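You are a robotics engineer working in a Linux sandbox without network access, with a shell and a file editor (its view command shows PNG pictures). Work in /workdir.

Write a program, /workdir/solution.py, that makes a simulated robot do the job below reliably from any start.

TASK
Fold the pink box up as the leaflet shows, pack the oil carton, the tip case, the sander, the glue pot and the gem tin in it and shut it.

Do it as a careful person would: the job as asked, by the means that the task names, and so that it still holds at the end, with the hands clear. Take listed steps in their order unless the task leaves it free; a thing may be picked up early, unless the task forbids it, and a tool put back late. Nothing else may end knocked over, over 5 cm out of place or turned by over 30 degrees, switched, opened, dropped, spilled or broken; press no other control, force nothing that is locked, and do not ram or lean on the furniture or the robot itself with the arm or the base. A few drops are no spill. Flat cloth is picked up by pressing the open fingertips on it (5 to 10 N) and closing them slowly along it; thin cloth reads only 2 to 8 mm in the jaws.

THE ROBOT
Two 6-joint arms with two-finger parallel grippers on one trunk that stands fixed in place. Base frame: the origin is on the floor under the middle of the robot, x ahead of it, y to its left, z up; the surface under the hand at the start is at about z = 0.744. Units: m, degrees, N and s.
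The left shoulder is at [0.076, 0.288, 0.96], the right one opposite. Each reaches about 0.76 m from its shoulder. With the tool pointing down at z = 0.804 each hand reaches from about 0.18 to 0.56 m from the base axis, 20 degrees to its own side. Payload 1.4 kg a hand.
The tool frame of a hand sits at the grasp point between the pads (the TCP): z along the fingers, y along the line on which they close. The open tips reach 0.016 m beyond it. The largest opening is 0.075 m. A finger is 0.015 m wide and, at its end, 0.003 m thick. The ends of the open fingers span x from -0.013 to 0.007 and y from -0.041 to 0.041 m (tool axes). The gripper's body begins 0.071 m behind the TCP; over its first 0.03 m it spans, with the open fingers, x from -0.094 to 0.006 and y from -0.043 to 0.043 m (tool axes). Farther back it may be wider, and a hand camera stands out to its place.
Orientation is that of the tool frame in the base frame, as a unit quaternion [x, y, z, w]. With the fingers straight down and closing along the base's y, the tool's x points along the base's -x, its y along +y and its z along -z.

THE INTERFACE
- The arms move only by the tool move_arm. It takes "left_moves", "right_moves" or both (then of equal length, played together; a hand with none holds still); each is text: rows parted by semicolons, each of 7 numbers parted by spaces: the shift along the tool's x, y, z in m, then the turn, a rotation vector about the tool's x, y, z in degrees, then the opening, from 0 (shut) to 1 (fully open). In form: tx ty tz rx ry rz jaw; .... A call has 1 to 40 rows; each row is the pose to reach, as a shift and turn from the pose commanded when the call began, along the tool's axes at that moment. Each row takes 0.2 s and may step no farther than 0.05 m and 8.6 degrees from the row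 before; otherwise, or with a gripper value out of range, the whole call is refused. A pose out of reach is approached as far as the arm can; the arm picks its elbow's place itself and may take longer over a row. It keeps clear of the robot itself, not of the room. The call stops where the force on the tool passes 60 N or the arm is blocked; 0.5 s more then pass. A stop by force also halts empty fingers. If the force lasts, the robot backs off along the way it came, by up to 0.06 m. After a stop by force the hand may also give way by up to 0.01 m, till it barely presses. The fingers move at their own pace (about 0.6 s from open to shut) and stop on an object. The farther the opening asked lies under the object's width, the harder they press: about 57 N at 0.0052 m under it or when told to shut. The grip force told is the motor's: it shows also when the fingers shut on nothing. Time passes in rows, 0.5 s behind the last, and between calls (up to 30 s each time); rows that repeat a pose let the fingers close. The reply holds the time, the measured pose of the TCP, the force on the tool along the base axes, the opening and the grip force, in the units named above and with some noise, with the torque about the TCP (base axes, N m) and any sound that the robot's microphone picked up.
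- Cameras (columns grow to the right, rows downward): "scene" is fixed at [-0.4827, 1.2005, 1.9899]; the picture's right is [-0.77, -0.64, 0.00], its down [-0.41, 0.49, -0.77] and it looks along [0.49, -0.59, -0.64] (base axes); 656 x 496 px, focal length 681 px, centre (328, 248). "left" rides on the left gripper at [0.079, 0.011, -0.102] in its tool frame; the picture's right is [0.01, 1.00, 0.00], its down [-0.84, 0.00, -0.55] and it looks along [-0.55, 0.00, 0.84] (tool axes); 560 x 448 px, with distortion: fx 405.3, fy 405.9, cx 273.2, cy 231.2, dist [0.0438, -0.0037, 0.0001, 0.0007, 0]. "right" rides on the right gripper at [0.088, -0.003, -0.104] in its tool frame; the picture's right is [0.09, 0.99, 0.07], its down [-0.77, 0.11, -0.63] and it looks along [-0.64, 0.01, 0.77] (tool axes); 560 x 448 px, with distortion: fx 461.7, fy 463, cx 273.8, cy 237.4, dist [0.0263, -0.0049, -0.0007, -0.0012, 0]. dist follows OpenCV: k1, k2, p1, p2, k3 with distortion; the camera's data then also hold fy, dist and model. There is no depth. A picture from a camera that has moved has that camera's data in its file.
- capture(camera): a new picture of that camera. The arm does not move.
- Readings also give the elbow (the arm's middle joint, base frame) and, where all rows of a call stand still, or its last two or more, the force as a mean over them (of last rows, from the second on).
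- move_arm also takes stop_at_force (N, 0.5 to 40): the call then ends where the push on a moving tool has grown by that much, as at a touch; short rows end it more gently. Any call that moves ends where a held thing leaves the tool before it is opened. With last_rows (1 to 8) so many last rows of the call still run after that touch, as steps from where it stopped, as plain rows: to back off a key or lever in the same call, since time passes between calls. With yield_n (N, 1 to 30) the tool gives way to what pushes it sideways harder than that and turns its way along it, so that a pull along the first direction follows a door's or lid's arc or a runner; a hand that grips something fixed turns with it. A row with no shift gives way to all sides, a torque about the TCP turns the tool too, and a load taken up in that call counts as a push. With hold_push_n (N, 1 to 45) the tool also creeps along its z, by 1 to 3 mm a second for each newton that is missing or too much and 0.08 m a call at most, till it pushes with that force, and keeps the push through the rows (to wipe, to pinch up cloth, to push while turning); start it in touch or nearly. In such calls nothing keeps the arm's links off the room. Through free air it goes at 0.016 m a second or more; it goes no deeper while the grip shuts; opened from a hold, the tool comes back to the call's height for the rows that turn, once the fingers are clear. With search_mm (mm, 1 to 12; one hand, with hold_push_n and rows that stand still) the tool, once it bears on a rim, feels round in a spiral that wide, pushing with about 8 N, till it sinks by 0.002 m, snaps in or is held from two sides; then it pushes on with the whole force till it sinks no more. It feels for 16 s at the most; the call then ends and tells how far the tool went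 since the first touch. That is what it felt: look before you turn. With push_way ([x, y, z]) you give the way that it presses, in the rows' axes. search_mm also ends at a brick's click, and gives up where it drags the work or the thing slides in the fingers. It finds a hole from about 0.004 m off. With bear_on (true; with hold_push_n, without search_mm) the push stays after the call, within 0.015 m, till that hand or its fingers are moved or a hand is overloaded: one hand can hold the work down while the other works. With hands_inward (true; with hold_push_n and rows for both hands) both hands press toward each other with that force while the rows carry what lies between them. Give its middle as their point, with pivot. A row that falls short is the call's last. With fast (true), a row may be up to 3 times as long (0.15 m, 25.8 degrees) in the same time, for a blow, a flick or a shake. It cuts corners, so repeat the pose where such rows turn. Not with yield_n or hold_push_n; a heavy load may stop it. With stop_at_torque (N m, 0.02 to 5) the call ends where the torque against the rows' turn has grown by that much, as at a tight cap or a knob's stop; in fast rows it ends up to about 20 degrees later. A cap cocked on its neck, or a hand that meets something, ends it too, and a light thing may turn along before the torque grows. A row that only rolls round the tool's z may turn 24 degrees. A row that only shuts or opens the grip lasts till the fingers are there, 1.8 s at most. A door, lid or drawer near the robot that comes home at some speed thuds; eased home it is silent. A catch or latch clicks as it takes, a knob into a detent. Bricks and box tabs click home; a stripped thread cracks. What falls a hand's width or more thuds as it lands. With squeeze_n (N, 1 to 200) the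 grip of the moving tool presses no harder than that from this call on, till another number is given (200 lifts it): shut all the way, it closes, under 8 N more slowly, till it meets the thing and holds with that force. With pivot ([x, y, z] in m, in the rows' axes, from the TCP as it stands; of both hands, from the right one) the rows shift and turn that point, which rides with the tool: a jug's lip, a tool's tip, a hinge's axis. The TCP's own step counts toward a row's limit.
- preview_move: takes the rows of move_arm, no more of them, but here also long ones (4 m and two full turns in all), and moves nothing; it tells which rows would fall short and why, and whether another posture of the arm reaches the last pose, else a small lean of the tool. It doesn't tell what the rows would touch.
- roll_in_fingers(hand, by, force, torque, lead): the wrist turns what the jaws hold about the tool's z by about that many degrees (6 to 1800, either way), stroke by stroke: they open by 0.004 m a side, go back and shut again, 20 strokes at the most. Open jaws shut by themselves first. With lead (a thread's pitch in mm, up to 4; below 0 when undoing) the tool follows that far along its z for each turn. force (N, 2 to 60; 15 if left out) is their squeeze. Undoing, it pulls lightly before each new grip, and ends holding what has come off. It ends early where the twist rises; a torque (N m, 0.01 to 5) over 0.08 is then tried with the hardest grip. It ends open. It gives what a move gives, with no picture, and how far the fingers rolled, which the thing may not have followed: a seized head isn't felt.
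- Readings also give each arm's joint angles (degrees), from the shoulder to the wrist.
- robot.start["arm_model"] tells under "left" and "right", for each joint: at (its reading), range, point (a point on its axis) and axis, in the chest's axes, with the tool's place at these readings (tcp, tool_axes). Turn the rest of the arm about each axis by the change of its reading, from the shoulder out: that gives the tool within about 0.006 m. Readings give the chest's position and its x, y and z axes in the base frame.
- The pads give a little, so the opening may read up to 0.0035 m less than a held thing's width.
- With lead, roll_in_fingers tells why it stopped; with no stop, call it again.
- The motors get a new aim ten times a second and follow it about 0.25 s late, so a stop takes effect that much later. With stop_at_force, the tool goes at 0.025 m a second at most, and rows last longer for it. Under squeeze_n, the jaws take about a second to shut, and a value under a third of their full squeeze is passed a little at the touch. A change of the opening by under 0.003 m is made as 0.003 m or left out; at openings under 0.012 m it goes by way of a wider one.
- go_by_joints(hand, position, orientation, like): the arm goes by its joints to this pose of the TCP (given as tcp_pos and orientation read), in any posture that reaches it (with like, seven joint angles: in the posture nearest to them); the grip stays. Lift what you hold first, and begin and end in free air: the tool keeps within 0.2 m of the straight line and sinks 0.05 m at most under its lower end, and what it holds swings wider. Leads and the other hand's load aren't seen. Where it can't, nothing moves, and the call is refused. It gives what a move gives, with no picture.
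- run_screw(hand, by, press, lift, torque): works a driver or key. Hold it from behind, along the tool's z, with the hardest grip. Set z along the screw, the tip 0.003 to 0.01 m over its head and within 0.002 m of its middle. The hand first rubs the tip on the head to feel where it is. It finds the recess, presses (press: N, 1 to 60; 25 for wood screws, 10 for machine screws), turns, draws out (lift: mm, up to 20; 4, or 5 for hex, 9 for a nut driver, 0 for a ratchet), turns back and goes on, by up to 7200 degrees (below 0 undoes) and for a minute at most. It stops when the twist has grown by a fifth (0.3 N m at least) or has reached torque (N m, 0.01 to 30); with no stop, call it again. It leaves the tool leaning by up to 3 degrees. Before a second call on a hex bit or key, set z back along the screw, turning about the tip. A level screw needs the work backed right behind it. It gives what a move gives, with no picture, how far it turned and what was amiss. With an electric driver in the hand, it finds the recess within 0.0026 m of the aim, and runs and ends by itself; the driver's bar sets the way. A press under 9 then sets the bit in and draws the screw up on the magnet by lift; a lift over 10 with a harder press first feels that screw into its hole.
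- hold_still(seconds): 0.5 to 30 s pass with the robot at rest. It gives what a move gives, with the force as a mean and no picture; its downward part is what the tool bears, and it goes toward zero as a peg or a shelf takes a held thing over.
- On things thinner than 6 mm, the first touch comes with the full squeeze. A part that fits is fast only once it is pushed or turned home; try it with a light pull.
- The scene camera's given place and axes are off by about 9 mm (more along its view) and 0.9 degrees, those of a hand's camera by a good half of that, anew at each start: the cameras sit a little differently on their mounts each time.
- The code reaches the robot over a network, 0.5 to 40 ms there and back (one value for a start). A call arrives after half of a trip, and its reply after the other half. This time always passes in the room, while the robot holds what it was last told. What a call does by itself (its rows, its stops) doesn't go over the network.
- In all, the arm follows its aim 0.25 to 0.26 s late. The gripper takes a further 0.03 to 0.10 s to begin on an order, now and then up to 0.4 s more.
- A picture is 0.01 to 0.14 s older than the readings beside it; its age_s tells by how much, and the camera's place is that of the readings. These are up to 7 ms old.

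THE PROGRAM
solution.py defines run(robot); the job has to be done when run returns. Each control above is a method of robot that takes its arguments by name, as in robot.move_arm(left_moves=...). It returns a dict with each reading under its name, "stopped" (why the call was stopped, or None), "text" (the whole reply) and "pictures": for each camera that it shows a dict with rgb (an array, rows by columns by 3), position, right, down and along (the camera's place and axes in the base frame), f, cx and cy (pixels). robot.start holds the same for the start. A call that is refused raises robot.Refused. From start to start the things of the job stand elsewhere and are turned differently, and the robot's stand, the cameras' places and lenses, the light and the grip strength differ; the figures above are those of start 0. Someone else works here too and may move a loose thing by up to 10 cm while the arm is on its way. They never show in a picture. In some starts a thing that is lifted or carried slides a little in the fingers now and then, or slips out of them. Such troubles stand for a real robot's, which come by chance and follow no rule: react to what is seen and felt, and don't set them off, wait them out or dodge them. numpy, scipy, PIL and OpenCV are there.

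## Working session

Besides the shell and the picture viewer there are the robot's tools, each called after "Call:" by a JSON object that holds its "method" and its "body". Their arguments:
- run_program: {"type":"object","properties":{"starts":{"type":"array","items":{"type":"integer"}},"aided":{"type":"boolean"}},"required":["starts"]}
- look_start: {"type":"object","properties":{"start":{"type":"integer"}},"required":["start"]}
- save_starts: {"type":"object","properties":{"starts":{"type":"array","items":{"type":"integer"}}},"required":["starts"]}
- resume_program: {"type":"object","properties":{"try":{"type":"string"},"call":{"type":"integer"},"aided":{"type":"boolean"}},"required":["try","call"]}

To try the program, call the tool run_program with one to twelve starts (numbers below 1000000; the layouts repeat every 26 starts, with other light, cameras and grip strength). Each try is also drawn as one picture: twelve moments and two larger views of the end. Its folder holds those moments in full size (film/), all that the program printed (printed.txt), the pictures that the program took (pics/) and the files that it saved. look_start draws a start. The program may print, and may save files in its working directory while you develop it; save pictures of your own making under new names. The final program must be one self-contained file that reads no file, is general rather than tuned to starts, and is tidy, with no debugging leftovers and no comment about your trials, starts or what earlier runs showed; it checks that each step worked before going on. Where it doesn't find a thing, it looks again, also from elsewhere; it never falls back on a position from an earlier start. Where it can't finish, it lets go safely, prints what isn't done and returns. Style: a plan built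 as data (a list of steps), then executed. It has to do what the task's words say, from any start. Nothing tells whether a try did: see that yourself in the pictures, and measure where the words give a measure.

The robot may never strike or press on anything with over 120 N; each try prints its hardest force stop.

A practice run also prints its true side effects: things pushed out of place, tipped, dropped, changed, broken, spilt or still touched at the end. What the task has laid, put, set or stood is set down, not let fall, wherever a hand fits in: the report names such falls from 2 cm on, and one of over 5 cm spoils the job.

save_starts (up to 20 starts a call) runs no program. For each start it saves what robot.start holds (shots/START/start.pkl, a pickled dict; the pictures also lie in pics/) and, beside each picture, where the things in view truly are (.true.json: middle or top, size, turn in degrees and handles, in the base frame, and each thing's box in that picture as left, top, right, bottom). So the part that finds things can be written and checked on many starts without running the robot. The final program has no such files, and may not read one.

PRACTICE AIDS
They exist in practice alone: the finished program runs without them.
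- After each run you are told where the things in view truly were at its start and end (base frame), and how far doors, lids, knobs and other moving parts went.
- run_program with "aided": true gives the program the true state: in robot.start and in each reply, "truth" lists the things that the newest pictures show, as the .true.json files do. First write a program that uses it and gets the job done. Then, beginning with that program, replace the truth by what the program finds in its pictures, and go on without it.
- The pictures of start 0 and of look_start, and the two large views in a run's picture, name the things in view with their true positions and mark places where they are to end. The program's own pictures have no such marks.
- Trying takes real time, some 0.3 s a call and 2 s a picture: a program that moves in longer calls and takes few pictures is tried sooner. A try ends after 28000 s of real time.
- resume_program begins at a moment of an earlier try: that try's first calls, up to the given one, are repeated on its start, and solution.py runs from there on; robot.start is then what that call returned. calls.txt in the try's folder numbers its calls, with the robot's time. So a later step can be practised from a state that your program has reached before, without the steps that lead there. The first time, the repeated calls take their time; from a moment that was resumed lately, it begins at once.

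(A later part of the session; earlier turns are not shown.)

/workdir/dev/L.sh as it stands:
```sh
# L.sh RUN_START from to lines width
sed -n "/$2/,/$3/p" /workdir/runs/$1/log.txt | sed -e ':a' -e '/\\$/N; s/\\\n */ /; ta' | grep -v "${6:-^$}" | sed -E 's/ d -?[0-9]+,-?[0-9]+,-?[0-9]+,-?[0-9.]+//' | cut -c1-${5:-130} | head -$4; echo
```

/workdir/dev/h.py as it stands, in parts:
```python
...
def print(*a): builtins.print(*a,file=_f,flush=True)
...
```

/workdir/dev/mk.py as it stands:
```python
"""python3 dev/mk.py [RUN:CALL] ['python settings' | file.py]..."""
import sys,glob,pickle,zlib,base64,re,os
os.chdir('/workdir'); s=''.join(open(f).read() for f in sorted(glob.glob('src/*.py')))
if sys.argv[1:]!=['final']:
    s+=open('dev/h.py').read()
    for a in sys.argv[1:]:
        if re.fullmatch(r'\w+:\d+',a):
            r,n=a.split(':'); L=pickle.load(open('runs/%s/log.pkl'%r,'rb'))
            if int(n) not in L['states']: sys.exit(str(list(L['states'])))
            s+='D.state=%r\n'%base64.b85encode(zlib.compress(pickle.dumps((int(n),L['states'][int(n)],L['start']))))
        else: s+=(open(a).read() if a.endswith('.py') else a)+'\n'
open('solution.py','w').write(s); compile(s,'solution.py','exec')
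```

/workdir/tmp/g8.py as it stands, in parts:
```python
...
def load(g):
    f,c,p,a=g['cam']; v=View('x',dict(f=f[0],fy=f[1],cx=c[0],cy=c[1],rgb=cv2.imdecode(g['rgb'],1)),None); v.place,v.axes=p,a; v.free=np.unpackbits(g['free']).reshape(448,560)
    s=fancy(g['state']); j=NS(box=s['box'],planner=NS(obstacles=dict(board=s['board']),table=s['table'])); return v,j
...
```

```bash
cd /workdir && grep -n "gaps = " src/e_plan.py; cat dev/h.py | cut -c1-260
```

```text
88:                gaps = np.array([self.gap(balls[i], other).min(0) for other in beside]) - [0, 0.012]

# ---------------- dev harness ----------------
import builtins, pickle, time, base64, zlib, traceback
np.set_printoptions(precision=4, suppress=True, linewidth=200)
_f=open('log.txt','w')
def print(*a): builtins.print(*a,file=_f,flush=True)
def S(a,k=1,d=0): return ','.join(('%.'+str(d)+'f')%(x*k) for x in np.ravel(a))
SH={'left side':'LS','right side':'RS','left front ear':'LFE','right front ear':'RFE','left back ear':'LBE','right back ear':'RBE','front wall':'FW','wall top':'WT','inner wall':'IW','back wall':'BW','lid':'LID','left wing':'LW','right wing':'RW','flap':'FL'}
def tname(n): return n.replace('pink box ','').replace('lid wing','wing').replace('lid flap','flap')
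class D: patch=''; rej=0; previews=[]; brief=False; state=None; stop=None; verbose=(); snap=(); step=None; job=None; log=[]; states={}; then=None; tries=None
def plain(o):
    if type(o).__name__ in ('Box','Block','Aim','Good'): return ('@',type(o).__name__,{k:plain(getattr(o,k)) for k in o.__dataclass_fields__})
    if isinstance(o,dict): return {k:plain(v) for k,v in o.items()}
    return o.copy() if isinstance(o,(np.ndarray,set,list)) else o
def fancy(o):
    if isinstance(o,tuple) and len(o)==3 and isinstance(o[0],str) and o[0]=='@': return globals()[o[1]](**fancy(o[2]))
    if isinstance(o,dict): return {k:fancy(v) for k,v in o.items()}
    return o.copy() if isinstance(o,(np.ndarray,set,list)) else o
def getstate(j): return {n:{k:plain(v) for k,v in vars(o).items() if k not in ('rig','eyes','planner','robot','reply','arm','random')} for n,o in dict(j=j,rig=j.rig,eyes=j.eyes,planner=j.planner).items()}
def setstate(j,s):
    for n,o in dict(j=j,rig=j.rig,eyes=j.eyes,planner=j.planner).items(): vars(o).update(fancy(s[n]))
    for h in HANDS: j.rig.arm[h].shift=j.eyes.known[j.eyes.errors(h)][12:15]
class Spy:
    keys=['t','chest position','chest axes']+[h+'_'+k for h in HANDS for k in 'tcp_pos,orientation,contact_force,ft_torque,gripper_width,grip_force,joint angles,elbow'.split(',')]
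    def __init__(s,robot): s.r=robot; s.start=dict(robot.start); s.Refused=robot.Refused; s.last=robot.start; s.T={}; s.n=0; s.when={}; s.moved=0; s.see(robot.start)
    def see(s,r):
        for t in r.get('truth',[]): s.T[tname(t['name'])]=t; s.when[tname(t['name'])]=s.n
    def fresh(s,k): return s.when.get(k,-1)>=s.moved
    def __getattr__(s,n):
        def f(**kw):
            s.n+=1; r=getattr(s.r,n)(**kw)
            if n in ('move_arm','hold_still','go_by_joints'): s.moved=s.n
            s.see(r)
            if n=='capture': D.log.append(dict(n=s.n,h=kw['camera'],pic={k:v for k,v in r['pictures'][kw['camera']].items() if k!='rgb'},truth=r.get('truth'),read={k:v for k,v in s.last.items() if k not in('pictures','truth')},state=getstate(D.job),step=D.step
            elif n!='preview_move':
                s.last=r
                ex=[l for l in r['text'].split('\n') if l.split(':')[0] not in s.keys and 'joints allow' not in l and 'stops so far' not in l and 'mean force' not in l]
                if ex: print('  !!',s.n,*[e[:110] for e in ex])
            else: D.rej+='fall short' in r['text']; D.previews.append((dict(D.job.rig.sent),kw,r['text']))
            return r
        return f
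def wrapm(cls,name):
    def deco(g):
        f=getattr(cls,name); setattr(cls,name,lambda *a,**k: g(f,*a,**k)); return g
    return deco
SEEN={}
def tangles(sp,est=None):
    out=[]
    for k,a in SH.items():
        t=sp.T[k]['now'] if sp.fresh(k) else None; e=est[k] if est else None
        old=SEEN.get((k,est is None),(0,0))
        if (t is not None and abs(t-old[0])>2.5) or (est and abs(e-old[1])>2.5):
            SEEN[k,est is None]=(old[0] if t is None else t,e); out.append(a+'='+('%.0f/'%e if est else '')+('?' if t is None else '%.0f'%t))
    return ' '.join(out)
@wrapm(Job,'adopt')
def _(f,j,box,share):
    sp=j.rig.robot; t=sp.T.get('pink box'); d=''
    if t and sp.fresh('pink box'): d='d %s,%.1f'%(S(box.origin-t['centre'],1000),wrap(box.turn-t['yaw']-90))+(' tilt%d'%t['tilt'] if t['tilt']>1 else '')
    print('  %s v%d %.2f (%s,%.0f)'%(traceback.extract_stack()[-3].name,len(D.log),share,S(box.origin[:2],1000),box.turn),d,tangles(sp,box.angles)); return f(j,box,share)
@wrapm(Job,'choose')
def _(f,p,boxes,strokes):
    r=f(p,boxes,strokes); D.costs.append(r[0]); return r
D.costs=[]
@wrapm(Job,'stand')
def _(f,j,draft,*a):
    D.costs=[]; D.rej=0; t=time.process_time(); D.move=getattr(draft,'func',draft).__qualname__.split('.')[0]; print(' >',D.move,'#%d'%j.rig.robot.n); r=f(j,draft,*a); print('  .stand',list(r[2] or '-')[0],S(D.costs[:24],1,1).replace('inf','-'),'rej%d'%D.rej,'
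D.move=None
@wrapm(Job,'shift')
def _(f,j,goal): print('  shift to',S(goal.origin[:2],1000),'%.0f'%goal.turn); m=D.move; D.move='shift'; f(j,goal); D.move=m
@wrapm(Rig,'move')
def _(f,rig,aims,*a,**k):
    if D.move not in D.verbose: return f(rig,aims,*a,**k)
    W={h:w if isinstance(w,list) else [w] for h,w in aims.items()}; box=D.job.box; B=rot(Z,box.turn); sp=rig.robot
    for i in range(max(map(len,W.values()))):
        f(rig,{h:w[min(i,len(w)-1)] for h,w in W.items()},*a,**k)
        for c in D.snap: sp.capture(camera=list(W)[0] if c=='hand' else c)
        if D.brief: print('    ',S((rig.where(list(W)[0])-rig.aim[list(W)[0]].about(TIP).at)@B,1000),tangles(sp),'\\'); continue
        print('    %d'%sp.n,*['%s %s e%s g%.1f'%(h[0],S((rig.aim[h].about(TIP).at-box.origin)@B,1000),S((rig.where(h,rig.aim[h].point)-rig.aim[h].at)@B,1000),rig.gap(h)*1000) for h in W],tangles(sp))
@wrapm(Rig,'travel')
def _(f,rig,route,aims):
    f(rig,route,aims)
    for h in aims:
        e=rig.where(h)-rig.aim[h].about(TIP).at
        if np.linalg.norm(e)>0.012: print('  off',h,S(e,1000))
_sight=sight
def sight(j,views):
    seen=_sight(j,views); sp=j.rig.robot; o=[]
    for k,g in seen.items():
        t=sp.T.get(k); b=sp.T.get('pink box')
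        o.append(k[:3]+(' %s,%.0f'%(S((g.origin-t['centre'])[:2],1000),0 if g.round else wrap(g.turn-t['yaw'],180)) if t and sp.fresh(k) else ' ('+S(g.origin[:2],1000)+')'))
        if floor_at(j,g.origin)==j.planner.table+CARD: o.append('IN '+S(((g.origin-j.box.origin)@rot(Z,j.box.turn))[:2],1000))
    print('  sight v%d'%len(D.log),*o); return seen
@wrapm(Job,'expect')
def _(f,j,hand,*a):
    if not .0018<j.rig.gap(hand)<.0025: print('    gap %.1f'%(j.rig.gap(hand)*1000),'\\')
    f(j,hand,*a)
@wrapm(Rig,'gap')
def _(f,rig,hand):
    if traceback.extract_stack(limit=3)[0].name=='crimp_tab': print('    gap %.1f'%(f(rig,hand)*1000))
    return f(rig,hand)
@wrapm(Rig,'settle')
def _(f,rig,hand,aims,*a):
    r=f(rig,hand,aims,*a); print('    settle',S(rig.aim[hand].at-aims[-1].at,1000),'e',S(-r,1000),'\\'); return r
def mark(j): D.states[j.rig.robot.n]=getstate(j)
@wrapm(Job,'look')
def _(f,j,*a,**k): f(j,*a,**k); mark(j)
def run(robot):
    sp=Spy(robot)
    if D.state:
        n,st,start=pickle.loads(zlib.decompress(base64.b85decode(D.state))); sp.n=n; now=sp.start; sp.start=start
    j=D.job=Job(sp)
    if D.state: j.rig.reply=now; setstate(j,st); exec(D.patch)
    try:
        for step in PLAN:
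            if step.subject==D.stop: break
            if step.subject in j.achieved: continue
            D.step=step.subject; mark(j); print('==',step.subject,'#%d t%.0f cpu%.0f'%(sp.n,sp.last['t'],time.process_time()))
            if not carry_out(j,replace(step,tries=D.tries or step.tries)): print('GAVE UP',step.subject); j.let_go(); D.then=None; break
        mark(j); print('== end #%d t%.0f cpu%.0f'%(sp.n,sp.last['t'],time.process_time()))
        if D.then: D.then(j); mark(j); print('== then #%d'%sp.n)
    except Exception: print(traceback.format_exc()[-700:])
    start={k:({c:{a:b for a,b in p.items() if a!='rgb'} for c,p in v.items()} if k=='pictures' else v) for k,v in sp.start.items() if k!='truth'}
    pickle.dump(dict(previews=D.previews,log=D.log,states=D.states,start=start),open('log.pkl','wb'))
```

```bash
cd /workdir && for s in 35 32 34 45 50; do echo "## $s"; bash dev/L.sh 123_start$s '== lid' '== end' 16 170 '\.stand'; done
```

```text
## 35
== lid #790 t1212 cpu153
 > tuck_draft #790
  shift to 360,100 70
  look v258 0.86 (359,97,70) BW=37/? RW=96/96 FL=67/65
  look v261 0.76 (368,180,72) LBE=89/89 BW=72/? LID=24/51 LW=91/94 FL=79/53
 > tuck_draft #828
  look v264 0.68 (356,231,73) LBE=91/89 BW=54/? LID=47/54 LW=96/94 FL=76/23
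 > tuck_draft #862
  shift to 360,100 70
  look v267 0.76 (358,102,70) BW=50/52 LID=53/54 LW=93/94
  look v270 0.64 (346,202,76) BW=58/57 LID=56/58 LW=97/94 RW=93/96 FL=87/-20
 > tuck_draft #902
  look v273 0.26 (346,202,74) RBE=92/89 BW=-2/? LID=70/30 FL=89/-20
  look v276 0.18 (354,229,74) BW=8/? LID=93/30 LW=87/94 FL=86/?
  look v279 0.11 (377,248,162) BW=41/? LW=97/94 RW=88/96
lid: the box is not to be made out

## 32
== lid #653 t1044 cpu121
 > tuck_draft #653
  shift to 360,100 70
  look v216 0.83 (363,97,69) LBE=92/91 RBE=90/? FL=64/64
  look v219 0.95 (352,73,70) LBE=100/89 BW=88/86 LID=82/83 LW=99/92 FL=88/92
  look v222 0.94 (352,73,70) LID=91/93 FL=88/87
== end #713 t1278 cpu129

## 34
== lid #761 t1275 cpu166
 > tuck_draft #761
  shift to 380,200 70
  look v244 0.91 (376,202,70) 
  look v247 0.91 (364,181,75) LBE=99/89 BW=88/86 LID=83/83 FL=88/92
  look v250 0.93 (365,181,75) LID=93/93 LW=99/90 FL=88/86
== end #819 t1510 cpu176

## 45
== lid #881 t1382 cpu234
 > tuck_draft #881
  shift to 320,200 70
  look v255 0.89 (318,204,69) RBE=90/? LW=93/94 RW=94/94
  look v258 0.91 (311,186,70) LBE=99/89 BW=89/86 LID=83/84 LW=96/92 FL=88/92
  look v261 0.91 (311,185,70) BW=86/87 LID=93/92 FL=88/87
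== end #941 t1633 cpu244

## 50
== lid #705 t1090 cpu131
 > tuck_draft #705
  shift to 400,100 70
  look v231 0.89 (400,99,70) 
  look v234 0.92 (397,92,69) LBE=100/89 BW=87/87 LID=94/93 FL=88/87
== end #742 t1242 cpu139
```

```bash
cd /workdir && python3 dev/mk.py 123_start33:750 '' 2>&1 | tail -2 | cut -c1-900; python3 dev/mk.py 123_start35:750 '' 2>&1 | tail -2 | cut -c1-900; sed -n '743,782p' runs/123_start33/calls.txt | cut -c1-100 | tr '\n' ';'
```

```text
[0, 41, 60, 82, 93, 111, 138, 153, 170, 187, 203, 220, 236, 252, 268, 284, 307, 312, 335, 386, 417, 434, 450, 463, 480, 494, 514, 527, 544, 558, 575, 591, 627, 644, 673, 696, 720, 743, 756, 781, 805, 817, 842, 856, 896, 930, 954, 965, 1006, 1012]
[0, 41, 75, 99, 117, 150, 163, 190, 207, 224, 241, 258, 274, 290, 306, 322, 341, 397, 421, 438, 453, 470, 483, 500, 514, 535, 548, 565, 579, 599, 616, 713, 790, 803, 828, 862, 877, 902, 970, 981, 992, 998]
743 1125.9 s capture;744 1127.1 s preview_move;745 1127.7 s preview_move;746 1128.2 s preview_move;747 1128.7 s preview_move;748 1133.2 s move_arm;749 1136.0 s move_arm;750 1139.9 s move_arm;751 1142.8 s move_arm;752 1143.3 s preview_move;753 1146.6 s move_arm;754 1146.7 s capture;755 1146.7 s capture;756 1146.7 s capture;757 1147.6 s preview_move;758 1148.3 s preview_move;759 1153.6 s move_arm;760 1160.2 s move_arm;761 1190.7 s hold_still;762 1199.2 s move_arm;763 1201.6 s move_arm;764 1202.7 s move_arm;765 1203.8 s move_arm;766 1204.9 s move_arm;767 1206.1 s move_arm;768 1207.2 s move_arm;769 1208.3 s move_arm;770 1209.4 s move_arm;771 1210.2 s move_arm;772 1211.3 s move_arm;773 1241.8 s hold_still;774 1272.3 s hold_still;775 1274.5 s move_arm;776 1275.8 s move_arm;777 1275.9 s preview_move;778 1278.8 s move_arm;779 1278.8 s capture;780 1278.8 s capture;781 1278.9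 s capture;782 1280.8 s preview_move;
```

```bash
cd /workdir && cat src/i_strokes.py | sed -n '1,130p'; cat src/c_rig.py
```

```text
LEANS = np.array([(azimuth, tilt) for tilt in (0, 10, 20, 30, 38, 45, 52, 58, 65, 72)
                  for azimuth in np.linspace(-180, 180, min(1 + tilt // 2, 18), endpoint=False)])
FRONT = ("front wall", "wall top", "inner wall")
BACK = ("back wall", "lid")
FRONT_EARS = ("left front ear", "right front ear")
SIDES = ("left side", "right side")
LOCKED = FRONT + FRONT_EARS + SIDES


def leaning(lean, yaw):
    """Tool axes for an index into LEANS and a turn about the upright."""
    azimuth, tilt = LEANS[lean].T
    return attitude(azimuth, tilt, yaw - azimuth)


def backed(aim, distance=0.055):
    return aim.shifted(-distance * aim.axes[..., 2])


@dataclass
class Grip:
    """Places (flat coordinates, mm) at which to take a panel by its faces, and the fingers' headings in it."""

    panel: str
    spots: list
    way: float
    spread: float = 40
    touches: tuple = ()

    def candidates(self):
        spot, turn, flip = grid(range(len(self.spots)), np.arange(-self.spread, self.spread + 1, 10), (1, -1))
        z, y = rot(Z, self.way + turn) @ X, np.outer(flip, Z)
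        return np.array(self.spots)[spot] / 1000, np.stack([np.cross(y, z), y, z], -1), (turn / 80) ** 2 + 0.03 * spot


def side_grip(side, places=(0, 15, -15)):
    return Grip(side + " side", [(u, SIGN[side] * 119, 0) for u in places], -90 * SIGN[side],
                touches=(side + " front ear", side + " back ear"))


def front_grip(hand):
    return Grip("front wall", [(-103, SIGN[hand] * v, 3) for v in (52, 30, 0)], 0, 60, FRONT + FRONT_EARS)


def tab_grip(name):
    if name == "flap":
        return Grip(name, [(281, v, 0) for v in (0, 30, -30, 55, -55)], 180, 70, ("lid",))
    sign = SIGN[name.split()[0]]
    if "wing" in name:
        return Grip(name, [(230, sign * 117, 0)], -140 * sign, 50, ("lid",))
    return Grip(name, [(114 * PANELS[name].way[0], sign * 124, 0)], -90 * sign)


def gripping(hand, boxes, grip, jaws):
    """The fingers ride with a panel; they come and leave along themselves."""
    flat, local, cost = grip.candidates()
    aims = [Aim(box.place(grip.panel, flat), box.frame(grip.panel)[0] @ local, jaw) for box, jaw in zip(boxes, jaws)]
    for end in (0, -1):
        aims[end] = backed(aims[end]) if aims[end].jaw else aims[end]
    return Stroke(hand, aims, cost, (grip.panel, *grip.touches))


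def clamping(hand, boxes, grip, weight):
    """Hold the box by a wall and bear down on it."""
    stroke = gripping(hand, boxes, grip, [0.45] * 2 + [0] * (len(boxes) - 2))
    stroke.aims[3:] = [replace(aim, force=-weight * Z) for aim in stroke.aims[3:]]
    return stroke


def pinning(hand, box, count, weight, spots, panel="floor"):
    """Press down on a level panel with shut fingertips."""
    spot, lean, yaw = grid(range(len(spots)), range(len(LEANS)), range(-180, 180, 30))
    aim = Aim(box.place(panel, np.array(spots) / 1000)[spot] + CARD / 2 * Z, leaning(lean, yaw), 0, -weight * Z)
    aims = [aim.shifted(0.07 * Z), aim.shifted(0.012 * Z), replace(aim, force=-3 * Z)] + [aim] * (count - 3)
    below = [name for name in PANELS if box.frame(name)[0][2, 2] > 0.96 or panel == "lid"]
    return Stroke(hand, aims, 0.3 * (LEANS[lean, 1] / 100) ** 2, tuple(below))


def seating(hand, box):
    """Press on the double wall's inner edge, with the fingertips' ends lying across it."""
    stroke = pinning(hand, box, 4, 32, [(-132, SIGN[hand] * v, 0) for v in (40, 60, 80)], "wall top")
    askew = stroke.aims[0].axes[..., 1] @ box.frame("floor")[0][:, 0]
    return replace(stroke, cost=4 * stroke.cost + 3 * askew ** 2, touches=LOCKED)


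def staying(hand, aim, count, touches):
    return Stroke(hand, [replace(aim, at=aim.at[None], axes=aim.axes[None])] * count, np.zeros(1), touches)


def propping(hand, box, leant, count, weight):
    """Pin the floor from where the gripper's body stops the lid, once that leans as in the second state."""
    stroke = pinning(hand, box, count, weight, [(0, v, 0) for v in (0, 30, -30)])
    (turn, shift), back, (tcp, axes) = leant.frame("lid"), box.frame("floor")[0][:, 0], stroke.aims[-1].pose
    balls = (tcp[:, None] + Arm.GRIPPER[:, :3] @ np.swapaxes(axes, 1, 2) - shift) @ turn
    room = np.where(balls[..., 0] < 0.275, balls[..., 2] - Arm.GRIPPER[:, 3], 1).min(1) / -(back @ turn[:, 2])
    return replace(stroke, aims=[replace(aim, at=aim.at + np.outer(room, back)) for aim in stroke.aims], boxes=[box] * count,
                   cost=stroke.cost + ((room - 0.06) / 0.08) ** 2 + 100 * (room > 0.064))


def sliding(hand, boxes):
    """Open fingertips press on the flat blank and take it along."""
    azimuth, tilt, roll = grid(range(-180, 180, 10), (0, 10, 20, 30, 45), (0, 180))
    force = 4.5 * unit(boxes[-1].origin - boxes[0].origin) - 12 * Z
    aims = [Aim(box.place("floor", [0.04, 0, CARD / 2]), attitude(azimuth, tilt, roll), 1, force) for box in boxes]
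    aims[2] = replace(aims[2], force=force * Z)
    for k, height in ((0, 0.07), (1, 0.012), (-2, 0.012), (-1, 0.07)):
        aims[k] = aims[k].shifted(height * Z)
    return Stroke(hand, aims, (tilt / 100) ** 2, tuple(PANELS))


def sweeping(hand, boxes, panel, spots, forces, gaps, turns=(0,), touches=()):
    """Shut fingers push on a panel's outer face, or stay a gap off it."""
    spot, lean, yaw, turn = grid(range(len(spots)), range(len(LEANS)), range(-180, 180, 20), turns)
    flat, outline, (x, z, radius) = np.array(spots)[spot] / 1000, PANELS[panel].outline, Arm.FINGER.T
    balls = np.vstack([np.c_[x, side * (radius - 0.001), z] for side in (1, -1)]) - TIP
    aims, worst = [], 0
    for share, box, force, gap in zip(np.linspace(0, 1, len(boxes)), boxes, forces, gaps):
        frame, axes = box.frame(panel)[0], leaning(lean, yaw + share * turn)
        local = balls @ np.swapaxes(axes, 1, 2) @ frame + flat[:, None]
        over = ((local > outline.min(0) - 0.002) & (local < outline.max(0) + 0.002))[..., :2].all(-1)
        off = np.where(over, local[..., 2] + np.tile(radius, 2), 0).max(1) + CARD / 2
        aims.append(Aim(box.place(panel, flat - np.outer(off + gap, Z)), axes, 0, force * frame[:, 2]))
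        worst = np.maximum(worst, off)
    return Stroke(hand, aims, (worst / 0.04) ** 2 + abs(turn) / 600 + 0.03 * spot, (panel, *touches))


def crimping(hand, boxes, grip, rows):
    """Open fingers astride a tab's parent push the tab over, then pinch both together.
@dataclass
class Aim:
    """Where a point of the tool is to be, and the force with which it is to push there.

    While a move is being chosen, places and axes are stacks: one entry for each candidate."""

    at: np.ndarray
    axes: np.ndarray
    jaw: float = 0.0
    force: np.ndarray = field(default_factory=lambda: np.zeros(3))
    point: np.ndarray = field(default_factory=TIP.copy)

    def about(self, point):
        return replace(self, at=self.at + self.axes @ (point - self.point), point=point)

    def shifted(self, by):
        return replace(self, at=self.at + by, force=np.zeros(3))

    def carried(self, old, new):
        """The same aim at a box that has since been moved."""
        turn = rot(Z, new.turn - old.turn)
        return replace(self, at=new.origin + (self.at - old.origin) @ turn.T, axes=turn @ self.axes)

    def pick(self, index):
        return replace(self, at=self.at[index] if self.at.ndim > 1 else self.at, axes=self.axes[index])

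    @property
    def pose(self):
        return self.at - self.axes @ self.point, self.axes


class Rig:
    """Both arms, commanded by aims in the base frame."""

    FRICTION = np.array([0.1, 0.5, 0.25, 0.3, 0.2, 0.3])  # degrees by which a joint trails

    def __init__(self, robot):
        self.robot, self.reply = robot, robot.start
        self.arm = {h: Arm(robot.start, h) for h in HANDS}
        self.offset = {h: np.zeros(6) for h in HANDS}  # true joint angles less their readings
        self.sent = {h: self.reading(h) for h in HANDS}
        self.lead = {h: np.zeros(6) for h in HANDS}
        self.aim = {h: Aim(self.where(h), self.axes(h), 1.0) for h in HANDS}
        self.squeeze, self.clicks = 200, 0
        self.adrift = False  # after a stop, the poses that the robot counts from are known only roughly

    def reading(self, hand):
        return (np.array(self.reply[hand + "_tcp_pos"]),
                Rotation.from_quat(self.reply[hand + "_orientation"]).as_matrix())

    def joints(self, hand):
        arm, (tcp, axes) = self.arm[hand], self.reading(hand)
        q = arm.inverse(tcp + arm.shift, axes)[0]
        return q + arm.sag(q)

    def axes(self, hand):
        return self.arm[hand].forward(self.joints(hand) + self.offset[hand])[1]

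    def where(self, hand, point=TIP):
        tcp, axes = self.arm[hand].forward(self.joints(hand) + self.offset[hand])
        return tcp + axes @ point

    def gap(self, hand):
        return self.reply[hand + "_gripper_width"]

    def course(self, hand, first, last, rows):
        """Poses to command on the straight way between two aims."""
        arm, first = self.arm[hand], first.about(last.point)
        s = np.linspace(0, 1, rows + 1)[:, None]
        at = first.at + s * (last.at - first.at)
        axes = first.axes @ unrotvec(s * rotvec(first.axes.T @ last.axes))
        q = arm.inverse(at - axes @ last.point, axes)[0]
        return self.command(hand, q, arm.strain(q, at, first.force + s * (last.force - first.force)),
                            first.jaw + s[:, 0] * (last.jaw - first.jaw))

    def command(self, hand, q, strain, jaws):
        """Poses to command so that the joints, soft and with friction, pass through these angles."""
        steps, q = np.diff(q, axis=0), (q + strain)[1:]
        for k, step in enumerate(steps):
            self.lead[hand] = np.clip(self.lead[hand] + 2 * step, -self.FRICTION, self.FRICTION)
            q[k] += self.lead[hand]
        return list(zip(*self.commanded(hand, q), jaws[1:]))

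    def commanded(self, hand, q):
        """The pose to ask for, so that the joints' aims are truly these angles."""
        arm = self.arm[hand]
        q = q - arm.sag(q) - self.offset[hand]
        tcp, axes = arm.forward(np.clip(q, arm.limits[:, 0] + 0.5, arm.limits[:, 1] - 0.5))
        return tcp - arm.shift, axes

    def travel(self, route, aims):
        """Take the arms through rows of joint angles (left, then right) to these aims."""
        if self.adrift:
            self.anchor()
        poses = {h: self.command(h, route[:, HANDS.index(h)], 0, [a.jaw] * len(route)) for h, a in aims.items()}
        self.aim.update(aims)
        self.send(poses)

    def move(self, aims, speed=0.08, rows=1):
        """Take each hand through its aim or list of aims, in at least so many rows for each."""
        ways = {h: a if isinstance(a, list) else [a] for h, a in aims.items()}
        poses = {h: [] for h in ways}
        for k in range(max(map(len, ways.values()))):
            ends = {h: way[min(k, len(way) - 1)] for h, way in ways.items()}
            need = [rows]
            for h, end in ends.items():
                now = self.aim[h].about(end.point)
                need += [np.linalg.norm(end.at - now.at) / (0.2 * speed),
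                         np.degrees(np.linalg.norm(rotvec(now.axes.T @ end.axes))) / 7.5,
                         np.linalg.norm(end.force - now.force) / 5]
            for h, end in ends.items():
                poses[h] += self.course(h, self.aim[h], end, int(np.ceil(max(need))))
                self.aim[h] = end
        self.send(poses)

    def settle(self, hand, aims):
        """Go through these aims, making up in free air for what the joints' friction leaves. Returns the last miss."""
        offset = np.zeros(3)
        for aim in aims:
            offset[2] = 0
            for _ in range(4):
                self.move({hand: replace(aim, at=aim.at + offset)}, 0.04, 3)
                miss = aim.at - self.where(hand, aim.point)
                if aim.force.any() or abs(miss).max() < 0.0025:
                    break
                offset = np.clip(offset + 0.7 * miss, -0.008, 0.008)
        return miss

    def insist(self, hand, aims):
        """Go through these aims, pushing harder or softer till the hand truly gets to each."""
        extra, most = np.zeros(3), np.array([5, 5, 15])
        for aim in aims:
            for _ in range(9):
                self.move({hand: replace(aim, force=aim.force + extra)}, 0.06, 3)
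                miss = aim.at - self.where(hand, aim.point)
                extra = np.clip(extra + miss * [150, 150, 300 if miss[2] < 0 else 150], -most, most)
                if abs(miss).max() < 0.004:
                    break

    def spell(self, hand, poses):
        """Rows of text for poses; the rotation vectors run on smoothly beyond half a turn."""
        (origin, axes), last, rows = self.sent[hand], np.zeros(3), []
        for place, turned, jaw in poses:
            turn = np.degrees(rotvec(axes.T @ turned))
            last = min(turn, turn - 360 * turn / max(np.linalg.norm(turn), 1e-9), key=lambda t: np.linalg.norm(t - last))
            rows.append(" ".join(f"{v:.5f}" for v in (*(place - origin) @ axes, *last, jaw)))
        return "; ".join(rows)

    def allows(self, route, ways):
        """Whether the robot's own check lets the arms take this route and then these ways."""
        moves = {}
        for h, way in ways.items():
            q = [*route[np.linspace(1, len(route) - 1, 14).astype(int), HANDS.index(h)], *map(self.arm[h].led, way)]
            moves[h + "_moves"] = self.spell(h, [(*self.commanded(h, row), way[0].jaw) for row in q])
        try:
            return "fall short" not in self.robot.preview_move(**moves)["text"]
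        except self.robot.Refused:
            return False

    def send(self, poses):
        """Play commanded poses, split so that no row and no call is too long."""
        count = max(map(len, poses.values()))
        rows, before = [], dict(self.sent)
        for row in zip(*(poses.get(h, [(*self.sent[h], self.aim[h].jaw)] * count) for h in HANDS)):
            row = dict(zip(HANDS, row))
            steps = {h: (p - before[h][0], rotvec(before[h][1].T @ r)) for h, (p, r, _) in row.items()}
            parts = 1 + int(max(max(np.linalg.norm(d) / 0.049, np.degrees(np.linalg.norm(t)) / 8.4)
                                for d, t in steps.values()))
            for s in np.arange(1, parts + 1) / parts:
                rows.append({h: (before[h][0] + s * d, before[h][1] @ unrotvec(s * t), row[h][2])
                             for h, (d, t) in steps.items()})
            before = row
        for k in range(0, len(rows), 40):
            moves = {h + "_moves": self.spell(h, [row[h] for row in rows[k:k + 40]]) for h in HANDS}
            self.reply = self.robot.move_arm(**moves, squeeze_n=self.squeeze)
            self.sent = {h: pose[:2] for h, pose in rows[k:k + 40][-1].items()}
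            self.clicks += self.reply["text"].count("click")
            if self.reply["stopped"] or "out of reach" in self.reply["text"]:
                return self.carry_on(rows[k:])

    def carry_on(self, rows):
        """After a call that ended early: go on if only the card has left the fingers."""
        why = self.reply["stopped"] or "a pose was out of reach"
        harmless = re.search(r"row (\d+).*left the tool", why)
        self.sent, self.adrift = {h: self.reading(h) for h in HANDS}, True
        if not harmless:
            self.relax()
            raise Failed(why)
        self.send({h: [row[h] for row in rows[int(harmless[1]) - 1:]] for h in HANDS})

    def anchor(self):
        """Command the last poses outright."""
        with suppress(self.robot.Refused):
            for h, (place, axes) in self.sent.items():
                self.reply = self.robot.go_by_joints(hand=h, position=place.tolist(), like=self.reply[h + "_joint angles"],
                                                     orientation=Rotation.from_matrix(axes).as_quat().tolist())
            self.adrift = False

    def relax(self):
        """Command both hands to where they are."""
        self.sent = {h: self.reading(h) for h in HANDS}
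        self.aim = {h: Aim(self.where(h), self.axes(h), min(self.gap(h) / OPENING, 1)) for h in HANDS}
        self.anchor()

    def wait(self, seconds):
        self.reply = self.robot.hold_still(seconds=seconds)
```

```bash
cd /workdir && python3 dev/mk.py 123_start33:756 'D.tries=1;D.verbose=("tuck_draft",);D.snap=("scene",)' | tail -1
```

```text
(no output)
```

Call:
{"method": "resume_program", "body": {"try": "123_start33", "call": 756, "aided": true}}

```text
start 33: the program ran to its end; ended at 1285 s after 66 calls; force stops 0; side effects: none; picture: runs/124_start33/film.png
truly, at the start (base frame, m): pink box middle [0.393, 0.118, 0.743], turned -94.0 degrees; oil carton middle [0.419, -0.286, 0.761], turned 7.0 degrees; pink box inside top [0.395, 0.118, 0.745], turned -94.0 degrees; tip case middle [0.385, -0.242, 0.76], turned 12.0 degrees; sander middle [0.383, -0.169, 0.76], turned -157.0 degrees; glue pot middle [0.345, -0.136, 0.76], turned 142.0 degrees; gem tin middle [0.349, -0.086, 0.76], turned -23.0 degrees; kit goods board middle [0.37, -0.194, 0.746], turned -163.0 degrees; pink box right front ear middle [0.282, 0.005, 0.743], turned to -0.0 degrees (shut 90.0, open 0.0); pink box wall top middle [0.265, 0.127, 0.743], turned to -0.0 degrees (shut 90.0, open 0.0); pink box front wall middle [0.293, 0.125, 0.743], turned to -0.0 degrees (shut 90.0, open 0.0); pink box inner wall middle [0.238, 0.129, 0.743], turned to -0.0 degrees (shut 90.0, open 0.0); pink box right side middle [0.384, -0.002, 0.743], turned to 0.0 degrees (shut 90.0, open 0.0); pink box right back ear middle [0.484, -0.01, 0.743], turned to 0.0 degrees (shut 90.0, open 0.0); pink box left front ear middle [0.3, 0.246, 0.743], turned to -0.0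 degrees (shut 90.0, open 0.0); pink box back wall middle [0.494, 0.11, 0.743], turned to -0.0 degrees (shut 90.0, open 0.0)
truly, at the end (base frame, m): pink box middle [0.362, 0.122, 0.743], turned -20.0 degrees; pink box inside top [0.363, 0.123, 0.745], turned -20.0 degrees; pink box wall top middle [0.337, 0.052, 0.792], turned to 79.0 degrees (shut 90.0, open 0.0); pink box left front ear middle [0.274, 0.075, 0.768], turned to 89.6 degrees (shut 90.0, open 0.0); pink box lid flap middle [0.34, 0.06, 0.771], turned to 86.8 degrees (shut 90.0, open 0.0); pink box inner wall middle [0.339, 0.056, 0.769], turned to 100.0 degrees (shut 90.0, open 0.0); pink box front wall middle [0.336, 0.049, 0.767], turned to 89.5 degrees (shut 90.0, open 0.0); pink box lid middle [0.365, 0.128, 0.791], turned to 92.8 degrees (shut 90.0, open 0.0); pink box left back ear middle [0.321, 0.214, 0.768], turned to 89.4 degrees (shut 90.0, open 0.0); pink box left lid wing middle [0.278, 0.156, 0.773], turned to 94.4 degrees (shut 90.0, open 0.0); pink box left side middle [0.271, 0.154, 0.767], turned to 89.2 degrees (shut 90.0, open 0.0); pink box back wall middle [0.389, 0.195, 0.767], turned to 87.4 degrees (shut 90.0, open 0.0); pink box right lid wing middle [0.449, 0.095, 0.773], turned to 93.4 degrees (shut 90.0, open 0.0); pink box right side middle [0.453, 0.089, 0.767], turned to 90.3 degrees (shut 90.0, open 0.0); kit goods board middle [0.37, -0.193, 0.746], turned -163.0 degrees
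truly, parts that move: pink box right front ear turns from 90 (shut) to 0 (open) degrees: -0 at the start, -20.5 to 172 on the way, 89.6 at the end; pink box wall top turns from 90 (shut) to 0 (open) degrees: -0 at the start, -0 to 96.5 on the way, 79 at the end; pink box front wall turns from 90 (shut) to 0 (open) degrees: -0 at the start, -4 to 90.6 on the way, 89.5 at the end; pink box inner wall turns from 90 (shut) to 0 (open) degrees: -0 at the start, -1.4 to 120.5 on the way, 100 at the end; pink box right side turns from 90 (shut) to 0 (open) degrees: 0 at the start, 0 to 143.5 on the way, 90.3 at the end; pink box right back ear turns from 90 (shut) to 0 (open) degrees: 0 at the start, -20.5 to 172 on the way, 89.4 at the end; pink box left front ear turns from 90 (shut) to 0 (open) degrees: -0 at the start, -27.9 to 172 on the way, 89.6 at the end; pink box back wall turns from 90 (shut) to 0 (open) degrees: -0 at the start, -0.9 to 90.6 on the way, 87.4 at the end
```

```bash
cd /workdir && cat runs/124_start33/log.txt | cut -c1-150 | head -40
```

```text
== lid #756 t1147 cpu1
 > tuck_draft #756
  .stand right -,0.6 rej0 1s
    760 r -122,0,75 e-1,1,1 g0.0 l 165,0,70 e1,-1,-1 g0.0 LFE=90 RFE=90 FW=90 WT=79 IW=100 BW=37 LID=41 LW=95 FL=66
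    762 r -92,-0,25 e-2,0,-1 g0.0 l 137,0,60 e1,0,0 g0.0 LBE=92
    764 r -81,-0,25 e-2,1,-2 g0.0 l 125,0,58 e0,1,-1 g0.0 
    766 r -81,-0,25 e-1,1,-2 g0.0 l 91,0,68 e-3,1,1 g0.0 BW=65 LID=49
    768 r -81,-0,25 e-1,0,-2 g0.0 l 71,0,69 e-3,1,-1 g0.0 RBE=92 BW=79 LID=57
    770 r -81,-0,25 e-1,1,-2 g0.0 l 56,0,63 e-2,2,-2 g0.0 BW=90 LID=69
    772 r -81,-0,22 e-2,-1,-2 g0.0 l -1,0,67 e9,-0,-5 g0.0 LID=81 FL=62
    775 r -81,-0,22 e-1,-1,-1 g0.0 l 8,0,65 e1,-0,-3 g0.0 
    777 r -116,0,60 e-1,0,1 g0.0 l 9,0,69 e0,-0,-1 g0.0 LID=76
    779 r -65,-0,143 e-1,0,-3 g45.0 l 9,0,69 e0,-0,-1 g0.0 LS=89 RW=94
    781 r -53,0,113 e-1,0,-1 g45.0 l 9,0,69 e0,-0,-1 g0.0 
    783 r -63,-0,91 e-1,1,-2 g45.0 l 9,0,69 e0,-0,-1 g0.0 
    785 r -63,-0,91 e-1,1,-2 g45.0 l 92,0,70 e-2,1,-0 g0.0 BW=86
    787 r -63,-0,91 e-1,1,-2 g45.0 l 94,0,36 e-7,-0,17 g0.0 BW=90 LID=73
    789 r -52,-0,87 e0,1,0 g45.0 l 84,0,36 e-4,-4,17 g0.0 
    791 r -43,-0,84 e3,-1,-1 g45.1 l 84,0,36 e-6,-4,18 g0.0 FL=79
    793 r -36,-0,82 e2,-1,-1 g45.3 l 84,0,36 e-7,-4,18 g0.0 FL=94
    795 r -41,0,60 e4,-1,21 g45.3 l 84,0,36 e-6,-4,18 g0.0 
    797 r -41,0,60 e4,-1,21 g45.2 l 84,0,36 e-6,-4,18 g0.0 
    799 r -41,0,60 e3,-1,1 g45.2 l 84,0,36 e-8,-4,18 g0.0 LID=81
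    801 r -41,0,60 e3,-1,-0 g45.2 l 84,0,36 e-9,-4,18 g0.0 
    803 r -46,0,61 e9,-4,-1 g54.5 l 84,0,36 e-9,-4,17 g0.0 BW=87 LID=84
    805 r -57,0,61 e2,-1,-3 g75.0 l 84,0,36 e-8,-5,16 g0.0 LBE=89 LID=87 FL=91
    807 l 94,0,36 e-12,-3,15 g0.0 
    809 r -58,-0,46 e3,-2,1 g75.0 LID=92 FL=87
    811 r -58,-0,46 e2,-1,0 g75.0 
    815 r -58,-0,56 e-1,0,-1 g75.0 
    817 r -66,0,105 e1,-1,-0 g75.0 l 122,0,75 e-1,-1,2 g0.0 
  look v31 0.94 (368,117,69) d 6,-5,-2,-1.4 LS=90/89 RS=90/90 LFE=90/90 RFE=90/? LBE=92/89 RBE=91/? FW=90/90 WT=90/79 IW=90/100 BW=85/87 LID=95/93 LW=
== end #822 t1285 cpu4
```

```bash
cd /workdir && cat > dev/B.py <<'E'
"""box's true motion over the captures of a run: python3 dev/B.py RUN_START [from]"""
import pickle,sys,numpy as np
L=pickle.load(open('/workdir/runs/%s/log.pkl'%sys.argv[1],'rb'))['log']; p0=None; o=[]; last=None
for e in L:
    if e['n']<int((sys.argv[2:] or [0])[0]): continue
    t=[x for x in e['truth'] or [] if x['name']=='pink box']
    if not t: continue
    t=t[0]; c=np.array(t['centre']); a=np.radians(t['yaw']+90)
    if p0 is None: p0=c; R=np.array([[np.cos(a),-np.sin(a),0],[np.sin(a),np.cos(a),0],[0,0,1]]); print(c,t['yaw']+90)
    s='%.0f,%.0f,%.0f h%.0f t%.0f'%(*((c-p0)@R*1000),t['yaw']+90,t['tilt'])
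    if s!=last: o.append('%d: %s'%(e['n'],s))
    last=s
print(' | '.join(o))
E
python3 dev/B.py 124_start33; grep -A3 '== lid' runs/123_start33/log.txt | cut -c1-150;  grep -A3 '== lid' runs/123_start35/log.txt | cut -c1-150; sed -n '130,222p' src/i_strokes.py
```

```text
[0.355 0.103 0.743] 72.0
760: 0,0,0 h72 t0 | 764: -1,-0,0 h72 t0 | 766: -2,-1,0 h72 t0 | 772: -3,-1,0 h72 t0 | 775: -2,-2,0 h72 t0 | 777: -3,-1,0 h72 t0 | 785: 14,1,0 h71 t0 | 787: 15,1,0 h71 t0 | 789: 8,-3,0 h70 t0 | 791: 6,-3,0 h70 t0 | 799: 6,-3,0 h71 t0 | 801: 7,-4,0 h71 t0 | 803: 3,-4,0 h71 t0 | 807: 8,-3,0 h71 t0 | 815: 9,-2,0 h71 t0 | 817: 20,-1,0 h70 t0
== lid #743 t1126 cpu146
 > tuck_draft #743
  shift to 360,100 70
  look v244 0.85 (360,99,70) d 5,-4,-2,-2.1 RBE=91/? LW=98/95 RW=93/94
== lid #790 t1212 cpu153
 > tuck_draft #790
  shift to 360,100 70
  look v258 0.86 (359,97,70) d 2,2,3,0.0 BW=37/? RW=96/96 FL=67/65
    """Open fingers astride a tab's parent push the tab over, then pinch both together.

    Each row: the room (mm) left to the tab and to the parent (none for the pinch), the push,
    and the turn by which the finger behind the parent leads."""
    name, panel, (flat, local, cost) = grip.panel, PANELS[grip.panel], grip.candidates()
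    flat = flat - np.outer((flat - panel.crease) @ panel.way, panel.way)
    z = np.arange(16, -44, -2)
    edges = (np.r_[np.c_[0 * z + 6, 0 * z, z], np.c_[0.82 * z - 21, 0 * z, z]] / 1000 - TIP) @ np.swapaxes(local, 1, 2)
    along, extent = (edges + flat[:, None]) @ panel.hinge, panel.outline @ panel.hinge
    lead, aims = np.where((along > extent.min()) & (along < extent.max()), edges @ panel.way, 1).min(1), []
    for box, (room, slack, push, turn) in zip(boxes, rows):
        frame, turned = box.frame(panel.parent)[0], rot(panel.hinge, -turn)
        inward, up = riding([box.angles[name]], [0.03], room / 1000 + CARD / 2)[0]
        gap = (up + CARD / 2 + slack / 1000) / turned[2, 2] if slack else 0
        at = flat - inward * panel.way + (up if gap else CARD) * Z - (np.outer(lead, panel.way) + gap / 2 * Z) @ turned.T
        halfway = frame @ unrotvec(rotvec(frame.T @ boxes[-5].frame(panel.parent)[0]) / 2)  # spares the wrist
        aims.append(Aim(box.place(panel.parent, at), halfway @ turned @ local, (gap or 0.022) / OPENING, -push * frame @ panel.way))
    aims[0], aims[-1] = backed(aims[0]), backed(aims[-1])
    return Stroke(hand, aims, cost, (name, panel.parent))


def riding(angles, lengths, off=1.5):
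    """Side view of a chain of folded panels: the place behind its end, and the way that folds it further."""
    totals = np.radians(np.cumsum(angles))
    normal = np.array([np.sin(totals[-1]), np.cos(totals[-1])])
    return np.array([-np.cos(totals), np.sin(totals)]) @ lengths - off * normal, normal


@dataclass
class Row:
    """A fingertip's place (mm) and push (N), inward and up from one of the floor's creases."""

    place: tuple
    tilt: float
    gap: float = 0
    push: tuple = (0, 0)
    finger: int = -1  # -1 for the outer one, 1 for the inner


def across(hand, box, name, rows, touches, leans, yaws=(0,), places=(0,)):
    """The hand works square to one of the floor's creases, with the jaws opening across it."""
    along, lean, yaw, flip = grid(places, leans, yaws, (90, -90))
    frame, aims = rot(Z, box.turn + heading(-PANELS[name].way)), []
    for row in rows:
        axes = frame @ rot(Z, yaw) @ rot(Y, -row.tilt) @ rot(X, lean) @ rot(Z, flip) @ DOWN
        at = box.place("floor", PANELS[name].crease) + np.outer(along, frame[:, 1]) + frame[:, ::2] @ row.place / 1000
        inner = axes[..., 1] * np.sign(axes[..., 1] @ frame[:, 0])[:, None]
        aims.append(Aim(at - inner * row.finger * row.gap / 2000, axes, row.gap / 1000 / OPENING, frame[:, ::2] @ row.push))
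    return Stroke(hand, aims, (lean / max(leans) / 2) ** 2 + (yaw / 40) ** 2 + (along / 0.08) ** 2, (name, "floor", *touches))


def picking(hand, good):
    """Open fingers come down astride a thing. From their first place the camera sees it."""
    choices = (range(0, 360, 20), (0,), (0,)) if good.round else ((0, 180), range(-12, 13, 6), (0, -12, 12))
    turn, roll, along, aside, lean = grid(*choices, (0, -4, 4), range(-20, 31, 10))
    frame, local = rot(Z, good.turn + turn), np.c_[along, aside, 9 + abs(roll) / 3 + abs(lean) / 10] / 1000
    aim = Aim(good.origin + np.einsum("nij,nj->ni", frame, local), frame @ rot(X, roll) @ rot(Y, lean) @ DOWN,
              (good.width + 0.019) / OPENING, point=TIP - [0.001, 0, 0.006])
    aims = [replace(aim.shifted(aim.axes @ [0.025, 0, -0.07]), jaw=1), aim.shifted(0.04 * Z), aim.shifted(0.022 * Z), aim]
    return Stroke(hand, aims, (lean / 100) ** 2 + (roll / 14) ** 2 + (along / 45) ** 2 + (aside / 15) ** 2, ("board", "floor"))


def packing(hand, good, box, slots):
    """Pick a thing up, lift it over the walls and lower it into one of these slots."""
    pick = picking(hand, good)
    index, slot, flip, tilt = grid(range(len(pick.cost)), range(len(slots)), (0, 180), (0, -10, 10))
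    aims, frame = [aim.pick(index) for aim in pick.aims], rot(Z, box.turn)
    grasp = aims[-1]
    turn = rot(Z, flip - heading(grasp.axes[..., 1].T))
    held = np.einsum("nij,nj->ni", turn, grasp.at - good.origin) * (1 - X)
    laid = Aim(box.place("floor", slots[slot] + held), frame @ turn @ grasp.axes @ rot(Y, tilt),
               (good.width + 0.012) / OPENING, point=grasp.point)
    aims += [backed(grasp, 0.085), laid.shifted(0.08 * Z), laid.shifted(0.025 * Z), laid]
    return replace(pick, aims=aims, cost=pick.cost[index] + (tilt / 18) ** 2)


def raking(hand, name, good, by, cost):
    """Shut fingertips come down behind a thing and draw it along."""
    azimuth, tilt, roll = grid(range(-60, 61, 10), range(10, 61, 5), range(-90, 91, 15))
    behind = ((good.origin - good.corners) @ unit(by)).max() + 0.026
    aim = Aim(good.origin - behind * unit(by) + 0.008 * Z, attitude(heading(-by) + azimuth, tilt, roll))
    end = aim.shifted(by + 0.008 * unit(by))
    return Stroke(hand, [backed(aim.shifted(0.03 * Z), 0.04), aim.shifted(0.02 * Z), aim, end, end.shifted(0.05 * Z)],
                  cost + (tilt / 60) ** 2 + (azimuth / 150) ** 2, ("board", name))


def viewing(hand, mount, target, azimuth, count=1, dip=60):
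    """The hand's camera looks down at a target, toward an azimuth if it can."""
    lean, yaw, distance = grid(range(len(LEANS)), range(-180, 180, 20), (0.3, 0.35, 0.4))
    axes = leaning(lean, yaw)
    sight = axes @ mount[1] @ unit(Z - 0.15 * Y)
    cost = ((sight - attitude(azimuth, 90 - dip)[:, 2]) ** 2).sum(1) + abs(distance - 0.35)
    return Stroke(hand, [Aim(target - sight * distance[:, None], axes, 1, point=mount[0])] * count, cost, margin=0.04)
```

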